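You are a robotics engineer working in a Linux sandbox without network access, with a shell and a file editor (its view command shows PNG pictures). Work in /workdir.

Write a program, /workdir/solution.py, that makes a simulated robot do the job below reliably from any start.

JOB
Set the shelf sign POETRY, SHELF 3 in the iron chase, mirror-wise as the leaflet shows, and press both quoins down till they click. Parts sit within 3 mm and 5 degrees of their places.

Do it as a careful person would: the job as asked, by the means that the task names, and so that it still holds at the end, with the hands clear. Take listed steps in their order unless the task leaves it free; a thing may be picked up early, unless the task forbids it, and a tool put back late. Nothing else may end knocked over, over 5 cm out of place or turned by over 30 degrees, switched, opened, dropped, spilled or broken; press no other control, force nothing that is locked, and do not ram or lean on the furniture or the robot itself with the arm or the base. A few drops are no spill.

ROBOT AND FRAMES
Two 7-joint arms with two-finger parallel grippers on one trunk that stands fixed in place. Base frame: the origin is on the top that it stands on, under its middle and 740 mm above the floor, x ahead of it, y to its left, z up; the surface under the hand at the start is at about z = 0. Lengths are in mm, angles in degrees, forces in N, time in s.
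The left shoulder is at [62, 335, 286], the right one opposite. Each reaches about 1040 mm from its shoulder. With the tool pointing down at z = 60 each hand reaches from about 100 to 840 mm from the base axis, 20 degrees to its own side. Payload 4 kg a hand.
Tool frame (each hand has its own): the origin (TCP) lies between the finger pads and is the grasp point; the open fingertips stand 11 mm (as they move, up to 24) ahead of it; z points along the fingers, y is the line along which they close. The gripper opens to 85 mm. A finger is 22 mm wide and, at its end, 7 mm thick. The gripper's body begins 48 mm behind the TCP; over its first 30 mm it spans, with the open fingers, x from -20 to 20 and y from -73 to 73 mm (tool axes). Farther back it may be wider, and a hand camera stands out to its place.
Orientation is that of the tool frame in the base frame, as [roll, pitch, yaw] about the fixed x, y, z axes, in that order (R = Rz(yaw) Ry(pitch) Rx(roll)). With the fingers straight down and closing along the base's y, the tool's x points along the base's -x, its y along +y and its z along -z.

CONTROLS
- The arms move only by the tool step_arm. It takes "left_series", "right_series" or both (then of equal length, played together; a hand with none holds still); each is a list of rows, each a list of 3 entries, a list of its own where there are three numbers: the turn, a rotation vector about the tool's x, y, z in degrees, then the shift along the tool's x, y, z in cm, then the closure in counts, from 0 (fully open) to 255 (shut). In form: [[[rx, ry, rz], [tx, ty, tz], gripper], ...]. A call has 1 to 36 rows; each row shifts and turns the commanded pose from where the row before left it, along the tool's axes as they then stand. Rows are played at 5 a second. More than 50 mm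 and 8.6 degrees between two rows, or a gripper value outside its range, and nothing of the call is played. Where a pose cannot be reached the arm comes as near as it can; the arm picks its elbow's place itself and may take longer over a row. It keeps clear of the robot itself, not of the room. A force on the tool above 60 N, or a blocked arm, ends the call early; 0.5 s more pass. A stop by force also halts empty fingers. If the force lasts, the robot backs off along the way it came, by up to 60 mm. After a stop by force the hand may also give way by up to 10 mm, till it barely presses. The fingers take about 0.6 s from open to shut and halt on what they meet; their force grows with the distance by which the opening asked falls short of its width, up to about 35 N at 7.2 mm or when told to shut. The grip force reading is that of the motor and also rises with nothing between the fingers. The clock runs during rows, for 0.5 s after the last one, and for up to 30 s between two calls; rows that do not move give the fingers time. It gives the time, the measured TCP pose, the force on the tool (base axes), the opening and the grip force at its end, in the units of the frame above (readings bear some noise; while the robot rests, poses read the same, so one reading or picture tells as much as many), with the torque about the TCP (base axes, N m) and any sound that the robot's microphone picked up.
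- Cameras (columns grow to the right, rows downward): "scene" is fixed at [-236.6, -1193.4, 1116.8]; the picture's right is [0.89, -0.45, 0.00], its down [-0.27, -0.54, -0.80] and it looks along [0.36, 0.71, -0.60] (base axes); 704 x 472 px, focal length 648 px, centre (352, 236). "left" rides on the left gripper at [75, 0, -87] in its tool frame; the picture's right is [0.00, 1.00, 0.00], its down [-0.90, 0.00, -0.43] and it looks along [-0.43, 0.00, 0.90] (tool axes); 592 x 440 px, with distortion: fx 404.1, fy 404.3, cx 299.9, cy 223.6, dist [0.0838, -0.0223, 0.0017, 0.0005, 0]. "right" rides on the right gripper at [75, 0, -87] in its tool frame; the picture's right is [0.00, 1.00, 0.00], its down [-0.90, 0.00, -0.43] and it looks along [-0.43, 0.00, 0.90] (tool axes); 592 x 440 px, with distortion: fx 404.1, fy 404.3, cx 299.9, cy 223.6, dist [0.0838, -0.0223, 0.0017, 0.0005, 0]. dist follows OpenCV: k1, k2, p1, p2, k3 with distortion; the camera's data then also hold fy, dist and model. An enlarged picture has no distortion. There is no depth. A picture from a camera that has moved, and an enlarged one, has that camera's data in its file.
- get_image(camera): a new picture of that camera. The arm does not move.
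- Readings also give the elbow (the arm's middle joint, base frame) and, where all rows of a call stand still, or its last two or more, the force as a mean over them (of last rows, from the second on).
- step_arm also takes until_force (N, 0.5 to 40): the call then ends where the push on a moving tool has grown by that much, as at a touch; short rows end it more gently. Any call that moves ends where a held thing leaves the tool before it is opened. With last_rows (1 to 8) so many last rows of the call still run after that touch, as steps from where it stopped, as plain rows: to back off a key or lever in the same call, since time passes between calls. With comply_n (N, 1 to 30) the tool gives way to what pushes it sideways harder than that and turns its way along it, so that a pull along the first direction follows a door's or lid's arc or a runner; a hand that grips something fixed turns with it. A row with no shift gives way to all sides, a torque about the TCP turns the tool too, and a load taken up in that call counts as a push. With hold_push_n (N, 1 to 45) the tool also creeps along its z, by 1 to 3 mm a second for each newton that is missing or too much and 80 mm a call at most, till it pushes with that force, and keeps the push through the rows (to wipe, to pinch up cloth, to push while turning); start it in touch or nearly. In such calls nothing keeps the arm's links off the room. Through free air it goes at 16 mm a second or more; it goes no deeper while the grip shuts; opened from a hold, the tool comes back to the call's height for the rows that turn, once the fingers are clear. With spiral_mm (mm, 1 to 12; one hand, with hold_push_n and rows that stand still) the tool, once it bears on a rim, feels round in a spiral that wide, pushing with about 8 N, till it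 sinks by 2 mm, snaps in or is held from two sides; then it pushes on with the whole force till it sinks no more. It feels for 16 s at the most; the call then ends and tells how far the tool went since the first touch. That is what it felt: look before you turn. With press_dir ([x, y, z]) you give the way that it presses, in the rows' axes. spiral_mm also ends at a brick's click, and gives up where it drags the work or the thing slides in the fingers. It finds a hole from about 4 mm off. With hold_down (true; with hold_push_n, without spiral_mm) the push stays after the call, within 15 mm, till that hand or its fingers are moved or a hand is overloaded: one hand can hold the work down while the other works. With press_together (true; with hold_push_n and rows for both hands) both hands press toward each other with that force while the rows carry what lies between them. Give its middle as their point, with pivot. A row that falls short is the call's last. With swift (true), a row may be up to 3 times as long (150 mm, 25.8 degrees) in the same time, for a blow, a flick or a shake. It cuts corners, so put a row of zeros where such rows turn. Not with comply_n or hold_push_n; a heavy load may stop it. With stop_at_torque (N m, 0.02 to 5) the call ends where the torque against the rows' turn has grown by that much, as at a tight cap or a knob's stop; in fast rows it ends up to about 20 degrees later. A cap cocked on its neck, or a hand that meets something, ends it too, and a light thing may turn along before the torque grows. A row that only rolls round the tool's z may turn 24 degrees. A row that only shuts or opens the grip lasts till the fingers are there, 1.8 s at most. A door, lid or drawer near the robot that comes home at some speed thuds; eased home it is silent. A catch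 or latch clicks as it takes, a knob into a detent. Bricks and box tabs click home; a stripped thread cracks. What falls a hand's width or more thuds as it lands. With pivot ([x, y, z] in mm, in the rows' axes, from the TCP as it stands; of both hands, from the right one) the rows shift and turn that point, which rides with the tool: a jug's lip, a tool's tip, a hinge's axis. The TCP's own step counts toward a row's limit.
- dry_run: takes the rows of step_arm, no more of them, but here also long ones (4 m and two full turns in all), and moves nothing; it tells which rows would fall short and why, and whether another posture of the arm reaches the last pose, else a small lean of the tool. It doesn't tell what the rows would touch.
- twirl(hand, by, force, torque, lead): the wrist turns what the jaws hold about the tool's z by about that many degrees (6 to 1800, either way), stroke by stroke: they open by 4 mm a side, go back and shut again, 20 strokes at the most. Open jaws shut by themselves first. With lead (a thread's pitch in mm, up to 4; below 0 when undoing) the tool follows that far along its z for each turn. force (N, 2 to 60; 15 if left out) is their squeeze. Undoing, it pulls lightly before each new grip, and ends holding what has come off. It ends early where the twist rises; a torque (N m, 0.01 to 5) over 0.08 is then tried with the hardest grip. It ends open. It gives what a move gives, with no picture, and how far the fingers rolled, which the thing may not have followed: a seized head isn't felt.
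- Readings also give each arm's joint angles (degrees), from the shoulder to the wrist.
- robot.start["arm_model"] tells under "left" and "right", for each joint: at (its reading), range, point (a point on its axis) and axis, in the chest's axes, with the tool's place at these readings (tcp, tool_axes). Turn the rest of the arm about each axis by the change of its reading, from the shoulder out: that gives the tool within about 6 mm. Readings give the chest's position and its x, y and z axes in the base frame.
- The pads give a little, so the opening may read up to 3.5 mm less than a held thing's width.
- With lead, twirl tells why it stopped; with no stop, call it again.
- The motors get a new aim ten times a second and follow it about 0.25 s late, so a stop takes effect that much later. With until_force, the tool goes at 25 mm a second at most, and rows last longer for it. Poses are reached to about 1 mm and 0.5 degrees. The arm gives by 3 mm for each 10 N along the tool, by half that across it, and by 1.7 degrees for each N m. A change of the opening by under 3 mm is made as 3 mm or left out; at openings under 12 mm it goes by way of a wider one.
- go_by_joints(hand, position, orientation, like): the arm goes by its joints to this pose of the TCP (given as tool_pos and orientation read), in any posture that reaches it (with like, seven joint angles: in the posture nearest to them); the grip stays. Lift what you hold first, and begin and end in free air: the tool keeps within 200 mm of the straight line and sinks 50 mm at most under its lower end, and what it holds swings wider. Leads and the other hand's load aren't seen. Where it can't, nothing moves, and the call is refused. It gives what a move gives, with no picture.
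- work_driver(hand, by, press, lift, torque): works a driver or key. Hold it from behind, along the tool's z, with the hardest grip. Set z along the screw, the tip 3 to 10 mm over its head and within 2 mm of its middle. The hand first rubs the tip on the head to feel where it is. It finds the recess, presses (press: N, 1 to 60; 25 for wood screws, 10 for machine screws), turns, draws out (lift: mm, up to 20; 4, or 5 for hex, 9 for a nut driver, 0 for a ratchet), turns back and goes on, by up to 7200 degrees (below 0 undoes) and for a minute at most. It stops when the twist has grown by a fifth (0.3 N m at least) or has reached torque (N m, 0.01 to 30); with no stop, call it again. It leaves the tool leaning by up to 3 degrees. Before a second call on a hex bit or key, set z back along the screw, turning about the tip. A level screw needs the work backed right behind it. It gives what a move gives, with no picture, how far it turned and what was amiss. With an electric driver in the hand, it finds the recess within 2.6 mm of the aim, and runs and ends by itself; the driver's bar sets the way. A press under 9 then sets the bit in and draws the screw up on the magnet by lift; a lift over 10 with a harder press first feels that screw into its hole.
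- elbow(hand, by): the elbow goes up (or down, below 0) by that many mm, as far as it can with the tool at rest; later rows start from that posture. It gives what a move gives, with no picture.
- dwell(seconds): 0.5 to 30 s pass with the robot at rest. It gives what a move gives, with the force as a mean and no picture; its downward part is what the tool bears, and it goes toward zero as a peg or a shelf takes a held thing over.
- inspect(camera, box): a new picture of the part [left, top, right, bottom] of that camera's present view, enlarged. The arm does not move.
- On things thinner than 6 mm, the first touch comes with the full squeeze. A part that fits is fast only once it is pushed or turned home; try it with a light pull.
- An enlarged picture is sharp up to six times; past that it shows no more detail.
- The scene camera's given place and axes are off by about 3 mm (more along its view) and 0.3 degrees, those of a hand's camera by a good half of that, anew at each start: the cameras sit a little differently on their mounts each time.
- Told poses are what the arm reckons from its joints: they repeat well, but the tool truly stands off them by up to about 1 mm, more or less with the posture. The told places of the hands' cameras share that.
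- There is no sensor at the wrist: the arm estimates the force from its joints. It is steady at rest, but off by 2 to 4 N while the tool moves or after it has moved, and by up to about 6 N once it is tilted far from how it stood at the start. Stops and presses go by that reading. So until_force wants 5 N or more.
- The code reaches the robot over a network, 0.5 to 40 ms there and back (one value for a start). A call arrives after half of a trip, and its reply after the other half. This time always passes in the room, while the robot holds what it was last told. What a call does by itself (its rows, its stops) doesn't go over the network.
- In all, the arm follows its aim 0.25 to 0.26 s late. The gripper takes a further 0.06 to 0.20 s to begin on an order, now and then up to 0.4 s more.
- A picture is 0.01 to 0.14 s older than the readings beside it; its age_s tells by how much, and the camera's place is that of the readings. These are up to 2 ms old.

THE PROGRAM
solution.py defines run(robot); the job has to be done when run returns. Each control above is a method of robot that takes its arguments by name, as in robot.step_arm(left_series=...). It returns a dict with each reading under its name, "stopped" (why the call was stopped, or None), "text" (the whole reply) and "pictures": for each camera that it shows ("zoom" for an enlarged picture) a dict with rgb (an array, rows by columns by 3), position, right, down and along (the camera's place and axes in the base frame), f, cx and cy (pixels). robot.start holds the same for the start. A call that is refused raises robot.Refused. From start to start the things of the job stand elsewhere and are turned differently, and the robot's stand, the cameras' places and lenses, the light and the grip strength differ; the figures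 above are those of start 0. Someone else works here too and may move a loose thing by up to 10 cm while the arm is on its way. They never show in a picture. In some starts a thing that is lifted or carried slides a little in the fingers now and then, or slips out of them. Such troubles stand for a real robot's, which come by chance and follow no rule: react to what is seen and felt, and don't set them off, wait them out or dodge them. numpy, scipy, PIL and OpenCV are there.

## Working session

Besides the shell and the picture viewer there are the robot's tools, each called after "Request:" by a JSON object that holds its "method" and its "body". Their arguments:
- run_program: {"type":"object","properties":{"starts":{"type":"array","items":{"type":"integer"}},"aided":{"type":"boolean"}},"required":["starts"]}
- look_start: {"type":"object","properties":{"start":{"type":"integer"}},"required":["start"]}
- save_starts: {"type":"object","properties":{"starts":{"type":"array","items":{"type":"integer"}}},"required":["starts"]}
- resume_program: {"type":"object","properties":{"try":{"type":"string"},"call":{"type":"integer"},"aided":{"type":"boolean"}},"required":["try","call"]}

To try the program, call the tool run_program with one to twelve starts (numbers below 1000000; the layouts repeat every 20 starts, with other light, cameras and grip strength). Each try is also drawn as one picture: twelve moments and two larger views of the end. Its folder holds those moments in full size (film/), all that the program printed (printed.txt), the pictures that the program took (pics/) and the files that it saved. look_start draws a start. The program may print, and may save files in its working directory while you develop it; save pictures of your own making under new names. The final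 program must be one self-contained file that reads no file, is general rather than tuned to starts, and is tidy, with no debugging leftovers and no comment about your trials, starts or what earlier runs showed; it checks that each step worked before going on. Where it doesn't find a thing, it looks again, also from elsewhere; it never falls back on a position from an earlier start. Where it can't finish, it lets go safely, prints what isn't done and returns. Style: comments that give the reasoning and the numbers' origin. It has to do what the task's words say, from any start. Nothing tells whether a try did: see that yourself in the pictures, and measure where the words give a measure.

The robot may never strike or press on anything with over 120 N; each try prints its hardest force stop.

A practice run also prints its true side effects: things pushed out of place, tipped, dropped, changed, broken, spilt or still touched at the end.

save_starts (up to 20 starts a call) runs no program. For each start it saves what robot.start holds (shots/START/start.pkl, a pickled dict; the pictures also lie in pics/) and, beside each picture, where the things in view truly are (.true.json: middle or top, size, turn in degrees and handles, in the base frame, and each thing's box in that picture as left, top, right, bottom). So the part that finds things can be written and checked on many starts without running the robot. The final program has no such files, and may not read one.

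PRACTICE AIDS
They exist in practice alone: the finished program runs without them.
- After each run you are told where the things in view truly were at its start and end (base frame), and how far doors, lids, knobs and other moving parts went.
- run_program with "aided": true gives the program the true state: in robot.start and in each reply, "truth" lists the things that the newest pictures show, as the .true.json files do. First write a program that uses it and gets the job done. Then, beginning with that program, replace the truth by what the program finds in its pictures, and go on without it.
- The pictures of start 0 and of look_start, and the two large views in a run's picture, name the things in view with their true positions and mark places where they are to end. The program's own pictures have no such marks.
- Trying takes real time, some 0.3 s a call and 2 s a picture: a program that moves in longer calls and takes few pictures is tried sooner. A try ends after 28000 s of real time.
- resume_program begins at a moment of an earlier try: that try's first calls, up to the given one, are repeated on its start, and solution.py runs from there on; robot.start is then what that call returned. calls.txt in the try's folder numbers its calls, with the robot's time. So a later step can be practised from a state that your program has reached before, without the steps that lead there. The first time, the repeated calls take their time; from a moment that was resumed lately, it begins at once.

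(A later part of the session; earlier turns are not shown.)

```bash
cd /workdir && cat src/10_head* src/20_geometry* src/30_view* src/40_things*
```

```text
"""Set POETRY / SHELF 3 in the iron chase, mirror-wise, and lock it with the quoins.

The hand cameras survey the table. Each part is then looked at closely, picked up,
measured in the fingers, lowered a little short of its place, slid home against the
wall and its neighbour, and checked. A part that lies the wrong way up, or where the
grip for setting can't get at it, is first rolled over or moved to a free spot.
Lengths are in mm, angles in degrees, forces in N.
"""

import collections
import itertools

import cv2
import numpy as np
from scipy.ndimage import maximum_filter1d
from scipy.optimize import differential_evolution
from scipy.spatial import ConvexHull
from scipy.spatial.transform import Rotation


# ---------------------------------------------------------------------------
# Geometry. A frame is a 4 x 4 matrix; a box is (frame of its middle, size).
# ---------------------------------------------------------------------------

X, Y, Z = np.eye(3)


def spin(axis, degrees):
    return Rotation.from_rotvec(np.asarray(axis, float) * degrees, degrees=True).as_matrix()


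def frame(place=(0, 0, 0), axes=np.eye(3)):
    result = np.eye(4)
    result[:3, :3], result[:3, 3] = axes, place
    return result


def shifted(pose, by):
    """The pose moved by a vector of the frame that it is given in."""
    return frame(by) @ pose


def carry(pose, points):
    return np.asarray(points, float) @ pose[:3, :3].T + pose[:3, 3]


def angle_between(a, b):
    return np.degrees(Rotation.from_matrix(a[:3, :3].T @ b[:3, :3]).magnitude())


def squared(axes, to):
    """The axes, turned the shortest way that lays one of them along this direction."""
    nearest = axes[:, np.argmax(np.abs(to @ axes))]
    return Rotation.align_vectors([to], [nearest * np.sign(nearest @ to)])[0].as_matrix() @ axes


def heading(vector):
    return np.degrees(np.arctan2(vector[1], vector[0]))


def wrapped(degrees):
    return (degrees + 180) % 360 - 180


def box_between(low, high):
    low, high = np.array(low, float), np.array(high, float)
    return frame((low + high) / 2), np.abs(high - low)


def moved(pose, boxes):
    return [(pose @ middle, size) for middle, size in boxes]


def corners(box):
    return carry(box[0], np.array(list(itertools.product((-.5, .5), repeat=3))) * box[1])


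def clearance(first, second, enough=40.):
    """The least gap between two sets of boxes (separating axes; < 0 is overlap)."""
    if not first or not second:
        return enough
    (pose_a, size_a), (pose_b, size_b) = (map(np.array, zip(*s)) for s in (first, second))
    apart = pose_a[:, None, :3, 3] - pose_b[None, :, :3, 3]
    radii = (np.linalg.norm(size_a, axis=1)[:, None] + np.linalg.norm(size_b, axis=1)) / 2
    i, j = np.nonzero(np.linalg.norm(apart, axis=2) - radii < enough)
    if not len(i):
        return enough
    a, b = (pose[k, :3, :3].transpose(0, 2, 1) for pose, k in ((pose_a, i), (pose_b, j)))
    axes = np.concatenate([a, b, np.cross(a[:, :, None], b[:, None]).reshape(-1, 9, 3)], 1)
    length = np.linalg.norm(axes, axis=2)
    gap = np.abs(axes @ apart[i, j, :, None])
    for own, size in ((a, size_a[i]), (b, size_b[j])):
        gap -= np.abs(axes @ own.transpose(0, 2, 1)) @ size[:, :, None] / 2
    gap = np.where(length > 1e-3, gap[..., 0] / np.maximum(length, 1e-3), -np.inf)
    return min(enough, gap.max(1).min())


def behind(boxes, eye, points, margin=0.):
    """Which points the boxes, grown by the margin, hide from the eye."""
    hidden = np.zeros(points.shape[:-1], bool)
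    for pose, size in boxes:
        start = (eye - pose[:3, 3]) @ pose[:3, :3]
        ray = (points - eye) @ pose[:3, :3] + 1e-9
        one, other = ((side * (size / 2 + margin) - start) / ray for side in (-1, 1))
        enter, leave = np.minimum(one, other).max(-1), np.maximum(one, other).min(-1)
        hidden |= (enter < leave) & (enter < 1) & (leave > 0)
    return hidden


# ---------------------------------------------------------------------------
# Pictures, and fitting a model's edges to them
# ---------------------------------------------------------------------------

EDGE_STEP = .03     # slope per pixel that scores 0.5; grain makes about a fifth of it


class View:
    """One undistorted picture, with the camera's place and what blocks its sight."""

    def __init__(self, picture, eye, blockers=()):
        self.eye, self.blockers = np.array(eye, float), list(blockers)
        self.axes = np.array([picture['right'], picture['down'], picture['along']], float)
        self.focal = picture['f']
        self.centre = np.array([picture['cx'], picture['cy']]) - .5
        # Logarithms turn light and exposure into offsets, so that the two colour
        # ratios show the material and hardly the shadows. The 8 tames dark grain.
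        smooth = cv2.GaussianBlur(np.asarray(picture['rgb'], np.float32), (0, 0), .9)
        red, green, blue = cv2.split(np.log(smooth + 8))
        self.colour = cv2.merge([red - green, green - blue, green])
        # A step in the ratios counts double: shadows make steps in brightness only.
        weighted = self.colour * np.float32([2, 2, 1])
        self.slopes = [cv2.Sobel(weighted, cv2.CV_32F, 1 - k, k, scale=1 / 8) for k in (0, 1)]

    def project(self, points):
        local = (points - self.eye) @ self.axes.T
        return self.centre + self.focal * local[..., :2] / np.maximum(local[..., 2:], 1)

    def sees(self, points, blockers=(), margin=1.):
        pixels = self.project(points)
        inside = (pixels > 2) & (pixels < np.array(self.colour.shape[1::-1]) - 3)
        return inside.all(-1) & ~behind(self.blockers + list(blockers), self.eye, points, margin)

    @staticmethod
    def sample(image, pixels):
        return cv2.remap(image, pixels.astype(np.float32), None, cv2.INTER_LINEAR,
                         borderMode=cv2.BORDER_REPLICATE)

    def colour_at(self, points):
        return self.sample(self.colour, self.project(points))

    def edge_strength(self, pixels, normals, inked):
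        """0..1 for the step across the normals; an inked edge has to get lighter."""
        across = sum(self.sample(slope, pixels) * normals[:, None, k, None]
                     for k, slope in enumerate(self.slopes))
        step = np.where(inked[:, None], np.maximum(across[..., 2], 0) / 2,
                        np.linalg.norm(across, axis=2))
        return step / (step + EDGE_STEP)


class Outline:
    """Points along a model's edges, each with the normals of the two faces there."""

    def __init__(self, edges, spacing, least=1):
        rows = []
        for start, end, face, other_face, inked in edges:
            start, end = np.array(start, float), np.array(end, float)
            length = np.linalg.norm(end - start)
            count = max(1 if inked else least, round(length / spacing))
            rows += [(start + (end - start) * (k + .5) / count, (end - start) / length,
                      (face, other_face), inked) for k in range(count)]
        self.points, self.along, self.faces, self.inked = map(np.array, zip(*rows))

    def shown(self, view, pose, blockers=(), contour=False):
        """The points in sight: where they are, their normals in the picture, their ink.

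        With contour, only the ink's edges and those against the background count.
        """
        points = carry(pose, self.points)
        sight = (view.eye - points) @ pose[:3, :3]
        sight /= np.linalg.norm(sight, axis=1, keepdims=True)
        facing = (self.faces @ sight[:, :, None])[..., 0] > .03
        keep = facing.any(1) & view.sees(points, blockers)
        if contour:
            keep &= self.inked | ~facing.all(1)
        points = points[keep]
        along = view.project(points + self.along[keep] @ pose[:3, :3].T) - view.project(points)
        along /= np.linalg.norm(along, axis=1, keepdims=True) + 1e-9
        return points, along[:, ::-1] * (-1, 1), self.inked[keep]

    def contour_score(self, view, pose, blockers=()):
        """How well the contour fits. Unlike inner edges it shows in any light."""
        points, normals, inked = self.shown(view, pose, blockers, contour=True)
        if len(points) < 8:
            return 0.
        return view.edge_strength(view.project(points)[:, None], normals, inked).mean()


def ring(points, z, face=Z, inked=False):
    """The edges of a closed polygon at height z."""
    return [((*a, z), (*b, z), face, face, inked)
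            for a, b in zip(points, [*points[1:], points[0]])]


def rectangle(width, length):
    return [(x * width / 2, y * length / 2) for x, y in ((-1, -1), (1, -1), (1, 1), (-1, 1))]


def solid_edges(vertices):
    """The edges of the convex solid with these corners."""
    hull = ConvexHull(vertices)
    normals = hull.equations[:, :3]
    return [(*vertices[np.intersect1d(hull.simplices[i], hull.simplices[j])],
             normals[i], normals[j], False)
            for i, neighbours in enumerate(hull.neighbors) for j in neighbours
            if i < j and normals[i] @ normals[j] < .999]


def on_table(mm, degrees):
    """The freedoms of a thing at rest: (is it a turn, axis, how far to search)."""
    return [(False, X, mm), (False, Y, mm), (True, Z, degrees)]


def fit(views, outline, pose, freedoms, blockers=(), rounds=4):
    """The pose near this one that lays the outline on edges, and its score (0..1).

    Each round reads the edge strength along every point's normal once and then
    scores a whole grid of poses by table look-up. The readings are widened to the
    grid's pitch, so that no edge is stepped over; the next grid is a third as wide.
    """
    def nudge(amounts):
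        result = pose.copy()
        for (turns, axis, _), amount in zip(freedoms, amounts):
            if turns:
                result[:3, :3] = spin(axis, amount) @ result[:3, :3]
            else:
                result[:3, 3] += axis * amount
        return result

    reach = np.array([freedom[2] for freedom in freedoms], float)
    grid = np.array(list(itertools.product(np.linspace(-1, 1, 9), repeat=len(reach))))
    score = 0.
    for _ in range(rounds):
        total, count = np.zeros(len(grid)), 0
        probes = [nudge(amounts) @ np.linalg.inv(pose) for amounts in np.diag(reach) / 10]
        for view in views:
            points, normals, inked = outline.shown(view, pose, blockers)
            if len(points) < 8:
                continue
            pixels = view.project(points)
            rates = np.array([((view.project(carry(probe, points)) - pixels) * normals).sum(1)
                              for probe in probes]) * 10
            widest = np.abs(rates).sum(0)
            pitch = np.clip(widest.max() / 60, .1, 1)
            half = int(widest.max() / pitch) + 2
            offsets = np.arange(-half, half + 1) * pitch
            strength = view.edge_strength(pixels[:, None] + offsets[:, None] * normals[:, None],
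                                          normals, inked)
            strength = maximum_filter1d(strength, 2 * int(widest.mean() / 10 / pitch) + 1)
            columns = np.rint(grid @ rates / pitch).astype(int) + half
            total += strength[np.arange(len(points)), columns].sum(1)
            count += len(points)
        if not count:
            return pose, 0.
        # The slight pull to the middle leaves alone what the edges in sight don't fix.
        best = np.argmax(total / count - .004 * (grid ** 2).sum(1) * reach[0] / freedoms[0][2])
        pose, score = nudge(grid[best] * reach), total[best] / count
        reach /= 3
    return pose, score


# ---------------------------------------------------------------------------
# The things of the job. Their sizes are measured from enlarged pictures.
# A part's own axes are the leaflet's: x along the lines, y to the far wall, z up.
# ---------------------------------------------------------------------------

# The printing faces as seen from above (so mirrored), traced in tenths of a mm about
# the block's middle: outer edges anticlockwise, holes clockwise after the slash.
GLYPHS = {
    'P': '-48,136 -68,121 -84,90 -89,50 -81,7 -66,-18 -39,-37 -20,-42 44,-43 44,-144 89,-144 '
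         '89,144 -12,144 / -29,91 -6,99 44,99 44,4 -12,4 -36,18 -43,38 -41,74',
    'O': '0,145 -27,141 -57,128 -76,110 -97,69 -107,0 -97,-69 -76,-110 -57,-128 -27,-141 0,-145 '
         '27,-141 57,-128 76,-110 97,-69 107,0 97,69 76,110 57,128 27,141 / 0,99 25,94 46,75 '
         '59,43 63,0 59,-43 46,-75 25,-94 0,-99 -25,-94 -46,-75 -59,-43 -63,0 -59,43 -46,75 '
         '-25,94',
    'E': '-72,144 -72,99 38,99 38,25 -65,25 -65,-22 38,-22 38,-100 -78,-100 -78,-144 78,-144 '
         '78,144',
    'T': '-90,144 -90,100 -22,100 -22,-144 22,-144 22,100 90,100 90,144',
    'R': '-42,139 -67,122 -80,102 -87,48 -79,14 -65,-8 -42,-24 -96,-144 -49,-144 -1,-38 52,-38 '
         '52,-144 95,-144 95,144 -18,144 / -36,86 -13,98 52,98 52,13 -5,12 -28,18 -43,45 -43,68',
    'Y': '-99,144 -23,-25 -23,-144 23,-144 23,-25 99,144 53,144 0,26 -53,144',
    'S': '-12,145 -39,141 -64,127 -79,107 -87,76 -47,68 -38,87 -26,99 -12,104 21,101 35,92 '
         '41,79 38,55 30,44 14,35 -46,17 -69,3 -88,-24 -94,-66 -89,-96 -68,-125 -38,-140 '
         '2,-145 45,-137 70,-122 83,-104 94,-70 54,-60 43,-82 22,-98 4,-101 -34,-96 -47,-81 '
         '-50,-55 -40,-38 -25,-28 29,-11 56,3 76,24 84,49 82,91 67,121 33,141',
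    'H': '-108,144 -108,-144 -57,-144 -57,-21 57,-21 57,-144 108,-144 108,144 57,144 57,30 '
         '-57,30 -57,144',
    'L': '72,144 36,144 36,-100 -72,-100 -72,-144 72,-144',
    'F': '-75,144 -75,100 35,100 35,8 -71,8 -71,-37 35,-37 35,-144 75,-144 75,144',
    '3': '-16,145 -36,140 -56,129 -70,113 -77,95 -80,61 -75,40 -58,18 -36,4 -59,-6 -75,-22 '
         '-84,-42 -86,-76 -77,-107 -60,-128 -29,-142 11,-145 43,-136 65,-120 81,-93 86,-67 '
         '41,-60 29,-87 11,-99 -12,-100 -30,-89 -37,-72 -35,-42 -23,-28 -13,-23 24,-19 25,24 '
         '-9,28 -21,35 -30,50 -30,83 -16,97 5,101 27,89 37,65 84,68 72,107 53,129 20,144',
    'A': '-27,144 -109,-144 -66,-144 -45,-72 45,-72 66,-144 109,-144 27,144 / 0,92 33,-25 -33,-25',
    'N': '104,144 46,144 -60,-70 -60,144 -104,144 -104,-144 -46,-144 60,70 60,-144 104,-144',
}
LETTER_WIDTHS = {'P': 21.7, 'O': 25.1, 'E': 19.7, 'T': 22.2, 'R': 23.1, 'Y': 24.1, 'S': 22.4,
                 'H': 25.6, 'L': 18.3, 'F': 19.0, '3': 21.1, 'A': 26.1, 'N': 24.6}
RELIEF = 2.7            # a printing face stands this far above its block
LEAD_IN = (1.5, 2.4)    # the bevel round a quoin's foot: inward, upward


class Kind:
    """What a part looks like, and the turns that leave it as it was."""

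    def __init__(self, name, material, size):
        self.name, self.material, self.size = name, material, np.array(size, float)
        self.is_letter, self.is_quoin = name in GLYPHS, material in ('red', 'blue')
        self.vertices = corners((frame(), self.size))
        self.alike = [np.eye(3)]
        self.rests = [np.eye(3), spin(X, 90), spin(Y, 90)]
        ink = []
        if self.is_letter:
            self.vertices[:, 2] = np.minimum(self.vertices[:, 2], size[2] / 2 - RELIEF)
            self.glyph = [np.array([p.split(',') for p in line.split()], float) / 10
                          for line in GLYPHS[name].split('/')]
            ink = [edge for line in self.glyph for edge in ring(line, size[2] / 2, inked=True)]
            if name == 'O':
                self.alike.append(spin(Z, 180))
        elif self.is_quoin:
            foot, top = self.vertices[0::2], self.vertices[1::2]
            self.vertices = np.vstack([top, foot + LEAD_IN[1] * Z,
                                       foot - LEAD_IN[0] * np.sign(foot) * (X + Y)])
            self.alike.append(spin(Z, 180))
            self.rests.append(spin(X, 180))
        else:
            self.alike += [spin(axis, 180) for axis in (Z, X, Y)]
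        # Short edges get as many points as middling ones: they fix length and bevel.
        self.outline = Outline(solid_edges(self.vertices) + ink, 1.5 if ink else 5, least=8)


KINDS = {kind.name: kind for kind in [
    *(Kind(name, 'wood', (width, 34, 23)) for name, width in LETTER_WIDTHS.items()),
    Kind('quad', 'grey', (12, 34, 17)),
    Kind('word space', 'grey', (33, 34, 17)),
    Kind('long reglet', 'brown', (158.8, 14, 17)),
    Kind('short reglet', 'brown', (95.7, 14, 17)),
    Kind('blue quoin', 'blue', (43.7, 15, 20.8)),
    Kind('red quoin', 'red', (71.6, 15, 20.8))]}
LUMP = Kind('something', 'wood', (34, 34, 34))     # seen, but not recognised


class Part:
    def __init__(self, kind, pose):
        self.kind, self.pose = kind, pose
        self.examined = False       # only a close look tells bevels, and S from its reverse
        self.has_fallen = False     # then its pose is too unsure to set it straight away
        self.pushes = 0             # how often it was pushed toward its place in the chase

    @property
    def place(self):
        return self.pose[:3, 3]

    @property
    def box(self):
        return self.pose, self.kind.size

    @property
    def is_flat(self):
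        return np.abs(self.pose[2, :3]).max() > .999

    @property
    def is_upright(self):
        return any(self.pose[2, :3] @ axes[:, 2] > .999 for axes in self.kind.alike)

    @property
    def needs_tipping(self):
        """A reglet on its side: it is too long to be gripped by its ends and rolled."""
        return self.kind.material == 'brown' and abs(self.pose[2, 1]) > .999

    def strays_from(self, pose):
        """How far its farthest corner is from where it would be at that pose."""
        return min(np.linalg.norm(corners((self.pose @ frame(axes=axes), self.kind.size))
                                  - corners((pose, self.kind.size)), axis=1).max()
                   for axes in self.kind.alike)


class Fixture:
    """A large thing that stays where it is; its origin lies on the table."""

    def __init__(self, size, edges, boxes, floor=0.):
        self.size, self.boxes, self.floor = np.array(size, float), boxes, floor
        self.outline = Outline(edges, 4, least=6)

    def covers(self, pose, points, margin=0.):
        local = carry(np.linalg.inv(pose), points)[..., :2]
        return (np.abs(local) < self.size / 2 + margin).all(-1)


def open_box(size, wall, floor, height, lugs=()):
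    x, y = np.array(size) / 2
    boxes = [box_between((-x, -y, 0), (x, y, floor))]
    for side in (-1, 1):
        boxes += [box_between((side * x, -y, 0), (side * (x - wall), y, height)),
                  box_between((-x, side * y, 0), (x, side * (y - wall), height))]
    edges = solid_edges(corners(box_between((-x, -y, 0), (x, y, height))))
    edges += ring(rectangle(2 * (x - wall), 2 * (y - wall)), height)
    for middle in lugs:
        boxes.append((frame((*middle, height / 2)), np.array([8.6, 8.6, height])))
        edges += ring(np.add(rectangle(8.6, 8.6), middle), height)
    return Fixture(size, edges, boxes, floor)


RIM = 15.                                   # the top of the chase's walls and lugs
RIGHT_WALL, FAR_WALL = 94.6, 55.6           # their inner faces, from the chase's middle
CHASE = open_box((217, 139), 13.9, 4, RIM,
                 lugs=[(-25.6, -51.3), (55.2, -51.3), (-90.3, -19.6), (-90.3, 33.2)])
TRAY = open_box((244, 155), 6, 6, 12)


def leaflet():
    """An A3 sheet that leans back by 28 degrees on an easel; the origin is on its foot."""
    lean = frame(axes=spin(Y, 28))
    sheet = carry(lean, [(0, y, z) for y, z in ((210, 297), (210, 2), (-210, 2), (-210, 297))])
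    edges = [(a, b, -lean[:3, 0], -lean[:3, 0], False) for a, b in zip(sheet, sheet[1:])]
    boxes = moved(lean, [box_between((0, -211, 0), (8, 211, 300))])
    return Fixture((0, 420), edges, boxes + [box_between((10, -211, 0), (195, 211, 6))])


LEAFLET = leaflet()

# What stands on the table of the robot itself: two arm pedestals and a camera mast.
ROBOT_BOXES = [*(box_between((20, side * 290, 0), (102, side * 372, 330)) for side in (-1, 1)),
               box_between((-42, -38, 0), (36, 38, 130))]
```

```bash
cd /workdir && cat src/50_seeing*
```

```text
# ---------------------------------------------------------------------------
# Finding the things in a picture
# ---------------------------------------------------------------------------

def table_colour(view):
    """The commonest pair of colour ratios among the brighter pixels of a wide view."""
    pixels = view.colour.reshape(-1, 3)
    ratios = pixels[pixels[:, 2] > np.median(pixels[:, 2]) - .2, :2]
    counts, *bins = np.histogram2d(*ratios.T, bins=70, range=((-.25, .45), (-.15, .55)))
    peak = np.unravel_index(cv2.GaussianBlur(counts, (0, 0), 1.5).argmax(), counts.shape)
    near = (np.abs(ratios - [edges[k] for edges, k in zip(bins, peak)]) < .04).all(1)
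    return np.median(ratios[near], axis=0)


def square_grid(middle, reach, pitch, z):
    steps = np.arange(-reach, reach + pitch / 2, pitch)
    x, y = np.meshgrid(middle[0] + steps, middle[1] + steps)
    return np.dstack([x, y, np.full_like(x, z)])


class Chart:
    """A picture laid flat at the parts' half height, its cells sorted by material."""

    HEIGHT = 10.

    def __init__(self, view, table, middle, reach, pitch):
        self.view, self.pitch = view, pitch
        self.points = square_grid(middle, reach, pitch, self.HEIGHT)
        self.valid = view.sees(self.points)
        self.inset = pitch * cv2.distanceTransform(np.pad(np.uint8(self.valid), 1),
                                                   cv2.DIST_L2, 3)[1:-1, 1:-1]
        colour = view.colour_at(self.points) - (*table, 0)
        # Lamps and shadows tint the table a little, so the table nearby is the better
        # white point. Where there is none, tray and iron give the brightness: they are
        # 0.75 and 0.55 darker than the table.
        warm, yellow, light = colour[self.valid].T if self.valid.any() else np.zeros((3, 1))
        bare = (np.abs(warm) < .06) & (yellow > -.05) & (yellow < .1)
        if bare.mean() > .25:
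            colour -= [np.median(channel[bare]) for channel in (warm, yellow, light)]
        else:
            colour[..., 2] -= np.median(light + np.select([warm > .22, yellow < -.06], [.75, .55]))
        warm, yellow, self.light = colour.transpose(2, 0, 1)
        # Against the table (red/green, green/blue): grey parts and iron are at about
        # (-.05, -.13), letter blocks (.13, .22), reglets and trays (.35, .22); the
        # limits lie halfway.
        self.taken = np.zeros_like(self.valid)
        red, blue = warm - yellow > .35, warm < -.25
        brown = (warm > .23) & ~red
        other = ~(red | blue | brown)
        grey = other & (yellow < -.06)
        wood = other & ~grey & (warm + yellow > .18)
        self.masks = {'red': red, 'blue': blue, 'brown': brown,
                      'grey': grey, 'wood': wood, 'table': other & ~grey & ~wood}

    def silhouette(self, vertices):
        """The cells that a small convex solid covers in the picture."""
        eye = self.view.eye
        flat = eye + (vertices - eye) * ((eye[2] - self.HEIGHT) / (eye[2] - vertices[:, 2:]))
        hull = cv2.convexHull(np.int32((flat - self.points[0, 0])[:, :2] / self.pitch * 16))
        return cv2.fillConvexPoly(np.zeros(self.valid.shape, np.uint8), hull, 1, shift=4) > 0

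    def tidied(self, mask, thinnest, widest_gap=0.):
        mask = np.uint8(mask)
        for operation, mm in ((cv2.MORPH_CLOSE, widest_gap), (cv2.MORPH_OPEN, thinnest)):
            size = int(mm / self.pitch) | 1
            mask = cv2.morphologyEx(mask, operation,
                                    cv2.getStructuringElement(cv2.MORPH_ELLIPSE, (size, size)))
        return mask > 0

    def blobs(self, mask, least, most, whole=True):
        """The connected patches of this many square mm; with whole, those fully in sight."""
        _, labels, stats, _ = cv2.connectedComponentsWithStats(np.uint8(mask & self.valid))
        cut = set(labels[self.inset < 3]) if whole else ()
        return [labels == k for k, area in enumerate(stats[:, 4] * self.pitch ** 2)
                if k and least < area < most and k not in cut]

    def frame_round(self, mask):
        """The least rectangle round the cells: its frame (x is the long side) and size."""
        middle, size, angle = cv2.minAreaRect(np.float32(self.points[mask][:, :2]))
        return frame((*middle, 0), spin(Z, angle + 90 * (size[1] > size[0]))), sorted(size)[::-1]

    def is_on_the_table(self, patch):
        """False for the table's own rim, and for look-alikes on the floor or other desks."""
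        distance = self.pitch * cv2.distanceTransform(np.uint8(~patch), cv2.DIST_L2, 3)
        around = (distance > 5) & (distance < 16) & self.valid
        return self.masks['table'][around].sum() > .7 * (around & ~self.taken).sum()

    def covered(self, boxes, cells, margin):
        """Which of the cells these boxes cover in the picture."""
        eye = self.view.eye
        ground = eye + (self.points[cells] - eye) * eye[2] / (eye[2] - self.HEIGHT)
        return behind(boxes, eye, ground, margin)

    def set_aside(self, boxes, margin):
        """Leave out the cells of known things."""
        self.taken[self.valid] |= self.covered(boxes, self.valid, margin)
        for mask in self.masks.values():
            mask &= ~self.taken

    def shows(self, box):
        points = corners((box[0], box[1] + 8))
        middle, reach = self.points.mean((0, 1)), np.ptp(self.points[..., 0]) / 2
        return self.view.sees(points).all() and np.abs(points - middle)[:, :2].max() < reach


def filled(mask):
    rims, _ = cv2.findContours(np.uint8(mask), cv2.RETR_EXTERNAL, cv2.CHAIN_APPROX_SIMPLE)
    return cv2.drawContours(np.zeros(mask.shape, np.uint8), rims, -1, 1, cv2.FILLED) > 0


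def find_open_boxes(charts, fixture, mask_of):
    """The poses of the chase or of the trays, from whichever chart shows them whole."""
    found = []
    for chart in charts:
        for blob in chart.blobs(mask_of(chart), 20000, 50000, whole=False):
            pose, size = chart.frame_round(blob)
            if np.abs(size - fixture.size).max() > 18 or any(
                    fixture.covers(known, pose[:3, 3]) for known in found):
                continue
            # Only the lugs tell one way round from the other.
            pose, score = max((fit([chart.view], fixture.outline, pose @ frame(axes=spin(Z, turn)),
                                   on_table(7, 3)) for turn in (0, 180)), key=lambda r: r[1])
            if score > .45:
                found.append(pose)
    return found


def find_leaflet(charts):
    """The sheet is the large white patch beyond the parts; its near edge is its foot."""
    cells = [chart.points[blob] for chart in charts
             for blob in chart.blobs(chart.tidied(chart.masks['grey'] & (chart.light > -.4), 8),
                                     4000, np.inf, whole=False)
             if chart.points[blob][:, 0].min() > 400 and abs(chart.points[blob][:, 1].mean()) < 430]
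    if not cells:
        return None
    cells = np.vstack(cells)
    foot = np.percentile(cells[:, 0], 1)
    ends = np.percentile(cells[cells[:, 0] < foot + 30, 1], (.5, 99.5))
    return fit([chart.view for chart in charts], LEAFLET.outline, frame((foot, ends.mean(), 0)),
               on_table(25, 6), rounds=5)[0]


def at_rest(kind, axes, place, floor):
    return frame((*place[:2], floor + np.abs(axes[2]) @ kind.size / 2), axes)


def laid_flat(kind, pose, floor):
    """The pose of a part that is let go at this one, and settles on its lowest face."""
    return at_rest(kind, squared(pose[:3, :3], Z), pose[:3, 3], floor)


def tell_bevel(view, quoin):
    """The quoin's pose, from an enlarged view: only the bevel tells its foot from its top."""
    poses = [fit([view], quoin.kind.outline, quoin.pose @ frame(axes=spin(X, turn)),
                 on_table(1.5, 2))[0] for turn in (0, 180)]
    return max(poses, key=lambda pose: quoin.kind.outline.contour_score(view, pose))


def recognise_block(chart, blob, material, floor):
    """The kind and pose whose silhouette makes this blob, or None."""
    eye, flat = chart.view.eye, chart.points[blob].mean(0)
    box, (length, width) = chart.frame_round(blob)
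    slender = length > 2.5 * width
    turns = heading(box[:3, 0]) + np.arange(0, 360, 90 if slender else 10)
    candidates = []
    for kind in (kind for kind in KINDS.values() if kind.material == material):
        for rest in kind.rests:
            z = at_rest(kind, rest, flat, floor)[2, 3]
            middle = eye + (flat - eye) * (eye[2] - z) / (eye[2] - flat[2])
            for turn in turns[:len(turns) // 2]:
                pose = frame(middle, spin(Z, turn) @ rest)
                covered = chart.silhouette(carry(pose, kind.vertices))
                candidates.append(((covered & blob).sum() / (covered | blob).sum(), kind, pose))
    candidates.sort(key=lambda c: -c[0])
    results = []
    for overlap, kind, start in candidates[:8]:
        if overlap < max(.4, candidates[0][0] - .15):
            break
        for turn in (0, 180) if kind.is_quoin else (0,):
            pose = frame(start[:3, 3], spin(Z, turn) @ start[:3, :3])
            pose, _ = fit([chart.view], kind.outline, pose, on_table(5, 4 if slender else 9))
            # In a near tie, a part more likely lies on its broad face than not.
            score = kind.outline.contour_score(chart.view, pose)
            results.append((score + .04 * abs(pose[2, 2]) * (not kind.is_quoin), kind, pose))
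    score, kind, pose = max(results, key=lambda r: r[0], default=(0, None, None))
    return Part(kind, pose) if score > .45 else None


def read_letter(view, point, floor):
    """The upright letter whose face is near the line of sight to the point, or None."""
    pitch, slack, top = .6, 22, floor + 23
    middle = view.eye + (point - view.eye) * (view.eye[2] - top) / (view.eye[2] - point[2])
    colour = view.colour_at(square_grid(middle, 60 * pitch, pitch, top))
    # In the red channel both the block and a tray are far lighter than the ink.
    patch = colour[..., 0] + colour[..., 2]
    ink = np.percentile(patch[35:-35, 35:-35], 3)
    patch = np.clip(patch, ink, ink + .7).astype(np.float32)
    blur = max(.7, 1.3 * np.linalg.norm(middle - view.eye) / view.focal / pitch)
    turns = np.arange(0, 360, 6)
    turned = [cv2.warpAffine(patch, cv2.getRotationMatrix2D((60, 60), float(turn), 1), (121, 121))
              for turn in turns]
    matches = []
    for kind in (KINDS[name] for name in GLYPHS):
        half = np.int32(kind.size[:2] / 2 / pitch)
        template = np.ones(2 * half[::-1] + 1, np.float32)
        cv2.fillPoly(template, [np.int32((line / pitch + half) * 16) for line in kind.glyph], 0,
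                     shift=4)
        template = cv2.GaussianBlur(template, (0, 0), blur)
        (left, low), (right, high) = 60 - half - slack, 61 + half + slack
        peaks = [cv2.minMaxLoc(cv2.matchTemplate(image[low:high, left:right], template,
                                                 cv2.TM_CCOEFF_NORMED))[1::2] for image in turned]
        # The best match in each half turn: S and H are nearly the same upside down.
        best = np.argmax([value for value, _ in peaks])
        opposite = (best + len(turns) // 2 + np.arange(-1, 2)) % len(turns)
        for k in (best, max(opposite, key=lambda k: peaks[k][0])):
            axes = spin(Z, turns[k])
            place = middle + axes[:, :2] @ (np.subtract(peaks[k][1], slack) * pitch)
            matches.append((peaks[k][0], kind, at_rest(kind, axes, place, floor)))
    matches.sort(key=lambda m: -m[0])
    results = []
    for likeness, kind, pose in matches[:3]:
        if likeness > max(.62, matches[0][0] - .12):
            pose, _ = fit([view], kind.outline, pose, on_table(1.5, 5), rounds=3)
            # A true letter's contour scores 0.7 to 0.85, a block on its side 0.55 at most.
            contour = kind.outline.contour_score(view, pose)
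            if contour > .6:
                results.append((likeness + 2 * contour, kind, pose))
    return Part(*max(results, key=lambda r: r[0])[1:]) if results else None


class Scene:
    """What is known to stand where."""

    def __init__(self):
        self.chase = self.leaflet = None
        self.trays, self.loose = [], []
        self.forme = []         # the parts that are set, with poses in the chase's frame

    def floor_under(self, point):
        for fixture, pose in [(CHASE, self.chase), *((TRAY, tray) for tray in self.trays)]:
            if pose is not None and fixture.covers(pose, point):
                return fixture.floor
        return 0.

    def forme_boxes(self, but=None):
        return moved(self.chase, [part.box for part in self.forme if part is not but])

    def tall_boxes(self):
        return ROBOT_BOXES + ([] if self.leaflet is None else moved(self.leaflet, LEAFLET.boxes))

    def obstacles(self, but=None):
        boxes = self.tall_boxes() + [part.box for part in self.loose if part is not but]
        for tray in self.trays:
            boxes += moved(tray, TRAY.boxes)
        if self.chase is not None:
            boxes += moved(self.chase, CHASE.boxes) + self.forme_boxes(but)
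        return boxes

    def suspects(self, kind):
        """The parts seen only from afar that might really be of this kind."""
        kinds = [part.kind for part in self.loose + self.forme]
        return [part for part in self.loose if not part.examined and (
            part.kind is LUMP or part.kind.material == kind.material
            and kinds.count(part.kind) > max(1, [slot.kind for slot in SLOTS].count(part.kind)))]

    def find_fixtures(self, charts):
        """Find leaflet, chase and trays in wide views. One that none shows stays as it was."""
        leaflet = find_leaflet(charts)
        self.leaflet = self.leaflet if leaflet is None else leaflet
        for chart in charts:
            chart.set_aside(self.tall_boxes(), 4)
        # What is set in the chase, or lies in a tray, leaves holes in its colour.
        for pose in find_open_boxes(charts, CHASE, lambda chart: chart.tidied(filled(
                chart.tidied(chart.masks['grey'] & (chart.light < -.25), 4)), 30)):
            # Once parts hide the lugs, the way round that is known is the better guess.
            is_reversed = self.forme and angle_between(pose, self.chase) > 90
            self.chase = pose @ frame(axes=spin(Z, 180 if is_reversed else 0))
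        for pose in find_open_boxes(charts, TRAY, lambda chart: chart.tidied(filled(
                chart.masks['brown']), 30)):
            self.trays = [old for old in self.trays if not TRAY.covers(pose, old[:3, 3], 40)]
            self.trays.append(pose)

    def refit_chase(self, view, hiding=(), turns=(0,)):
        """The chase is loose and the arm's error changes with its posture: measure it anew."""
        hiding = [*hiding, *self.forme_boxes(), *(part.box for part in self.loose)]
        pose, score = max((fit([view], CHASE.outline, self.chase @ frame(axes=spin(Z, turn)),
                               on_table(6, 2), hiding) for turn in turns), key=lambda r: r[1])
        # In place it scores about 0.8; slid along itself, two of its sides would still fit.
        if score > .62:
            self.chase = pose
        return score > .62

    def measure_forme(self, view, reach=3):
        """Measure the set parts that are in sight; return those that aren't near where they were."""
        amiss = []
        for part in self.forme:
            pose = self.chase @ part.pose
            # Neighbours are shrunk, as they only touch the edges that they share with it.
            others = [(middle, size - 3) for middle, size in
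                      moved(self.chase, CHASE.boxes[1:]) + self.forme_boxes(but=part)]
            if view.sees(corners((pose, part.kind.size))[1::2]).mean() < .7:
                continue
            # Only ink keeps a wide search from taking a neighbour's edges for the part's own.
            mm = reach if part.kind.is_letter else 3
            pose, score = fit([view], part.kind.outline, pose, on_table(mm, mm + 1), others)
            if score > .45:
                part.pose = np.linalg.inv(self.chase) @ pose
            else:
                amiss.append(part)
        return amiss

    def patches(self, chart):
        """The material and the cells of whatever in the chart may be a loose part."""
        chart.set_aside(self.tall_boxes(), 4)
        masks, in_chase = chart.masks, np.zeros_like(chart.valid)
        if self.chase is not None:
            chart.set_aside(self.forme_boxes(), 1.5)
            in_chase = CHASE.covers(self.chase, chart.points, 4)
        chart.taken |= in_chase
        blocks = dict(red=masks['red'], blue=masks['blue'], brown=masks['brown'].copy(),
                      grey=masks['grey'] & (chart.light > np.where(in_chase, -.25, -.7)))
        for tray in self.trays:
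            chart.taken |= TRAY.covers(tray, chart.points, 4)
            blocks['brown'] &= ~TRAY.covers(tray, chart.points, 4)
        for material, mask in blocks.items():
            for blob in chart.blobs(chart.tidied(mask, 7, 4), 170, 5000):
                yield material, blob
        # Letters may touch, so theirs are not blobs but the spots where wood is densest.
        # Ink is darker than a tray, or much darker than all that lies round it.
        dip = cv2.morphologyEx(chart.light, cv2.MORPH_BLACKHAT,
                               np.ones((int(30 / chart.pitch) | 1,) * 2))
        ink = (masks['grey'] | masks['table']) & ((chart.light < -.85) | (dip > .55)) & ~in_chase
        wood = chart.tidied(masks['wood'] | ink, 8, 5) & chart.valid
        size = int(21 / chart.pitch)
        density = cv2.GaussianBlur(cv2.blur(np.float32(wood), (size, size)), (0, 0), size / 6)
        while density.max() > .5:
            cell = np.unravel_index(density.argmax(), density.shape)
            distance = np.linalg.norm(chart.points - chart.points[cell], axis=2)
            near = wood & (distance < 24)
            whole = chart.inset[near].min() > 3
            density[distance < (20 if whole else 35)] = 0
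            if whole and masks['wood'][near].mean() > .15:
                yield 'wood', near

    def update(self, charts):
        """Drop the loose parts that are gone, and add those newly in sight."""
        def stays(part):
            views = [chart.view for chart in charts if chart.shows(part.box)]
            if not views:
                return True
            if part.kind is LUMP:
                return False
            return fit(views, part.kind.outline, part.pose, on_table(3, 4), rounds=3)[1] > .5

        def slant(sighting):
            chart, _, patch = sighting
            ray = chart.points[patch].mean(0) - chart.view.eye
            return np.hypot(*ray[:2]) / -ray[2]

        self.loose = [part for part in self.loose if stays(part)]
        unknown = []
        # A part is taken from the view that looks most steeply down on it.
        sightings = [(chart, *patch) for chart in charts for patch in self.patches(chart)]
        for chart, material, patch in sorted(sightings, key=slant):
            middle = chart.points[patch].mean(0)
            floor = self.floor_under(middle)
            known = chart.covered([part.box for part in self.loose], patch, 4)
            if known.mean() > .6 or not (floor or chart.is_on_the_table(patch)):
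                continue
            part = (read_letter(chart.view, middle, floor) if material == 'wood'
                    else recognise_block(chart, patch, material, floor))
            if part is None:
                unknown.append(Part(LUMP, at_rest(LUMP, np.eye(3), middle, floor)))
            elif clearance([part.box], [other.box for other in self.loose]) > -4:
                self.loose.append(part)
        for lump in unknown:
            if clearance([lump.box], [other.box for other in self.loose]) > -12:
                self.loose.append(lump)
```

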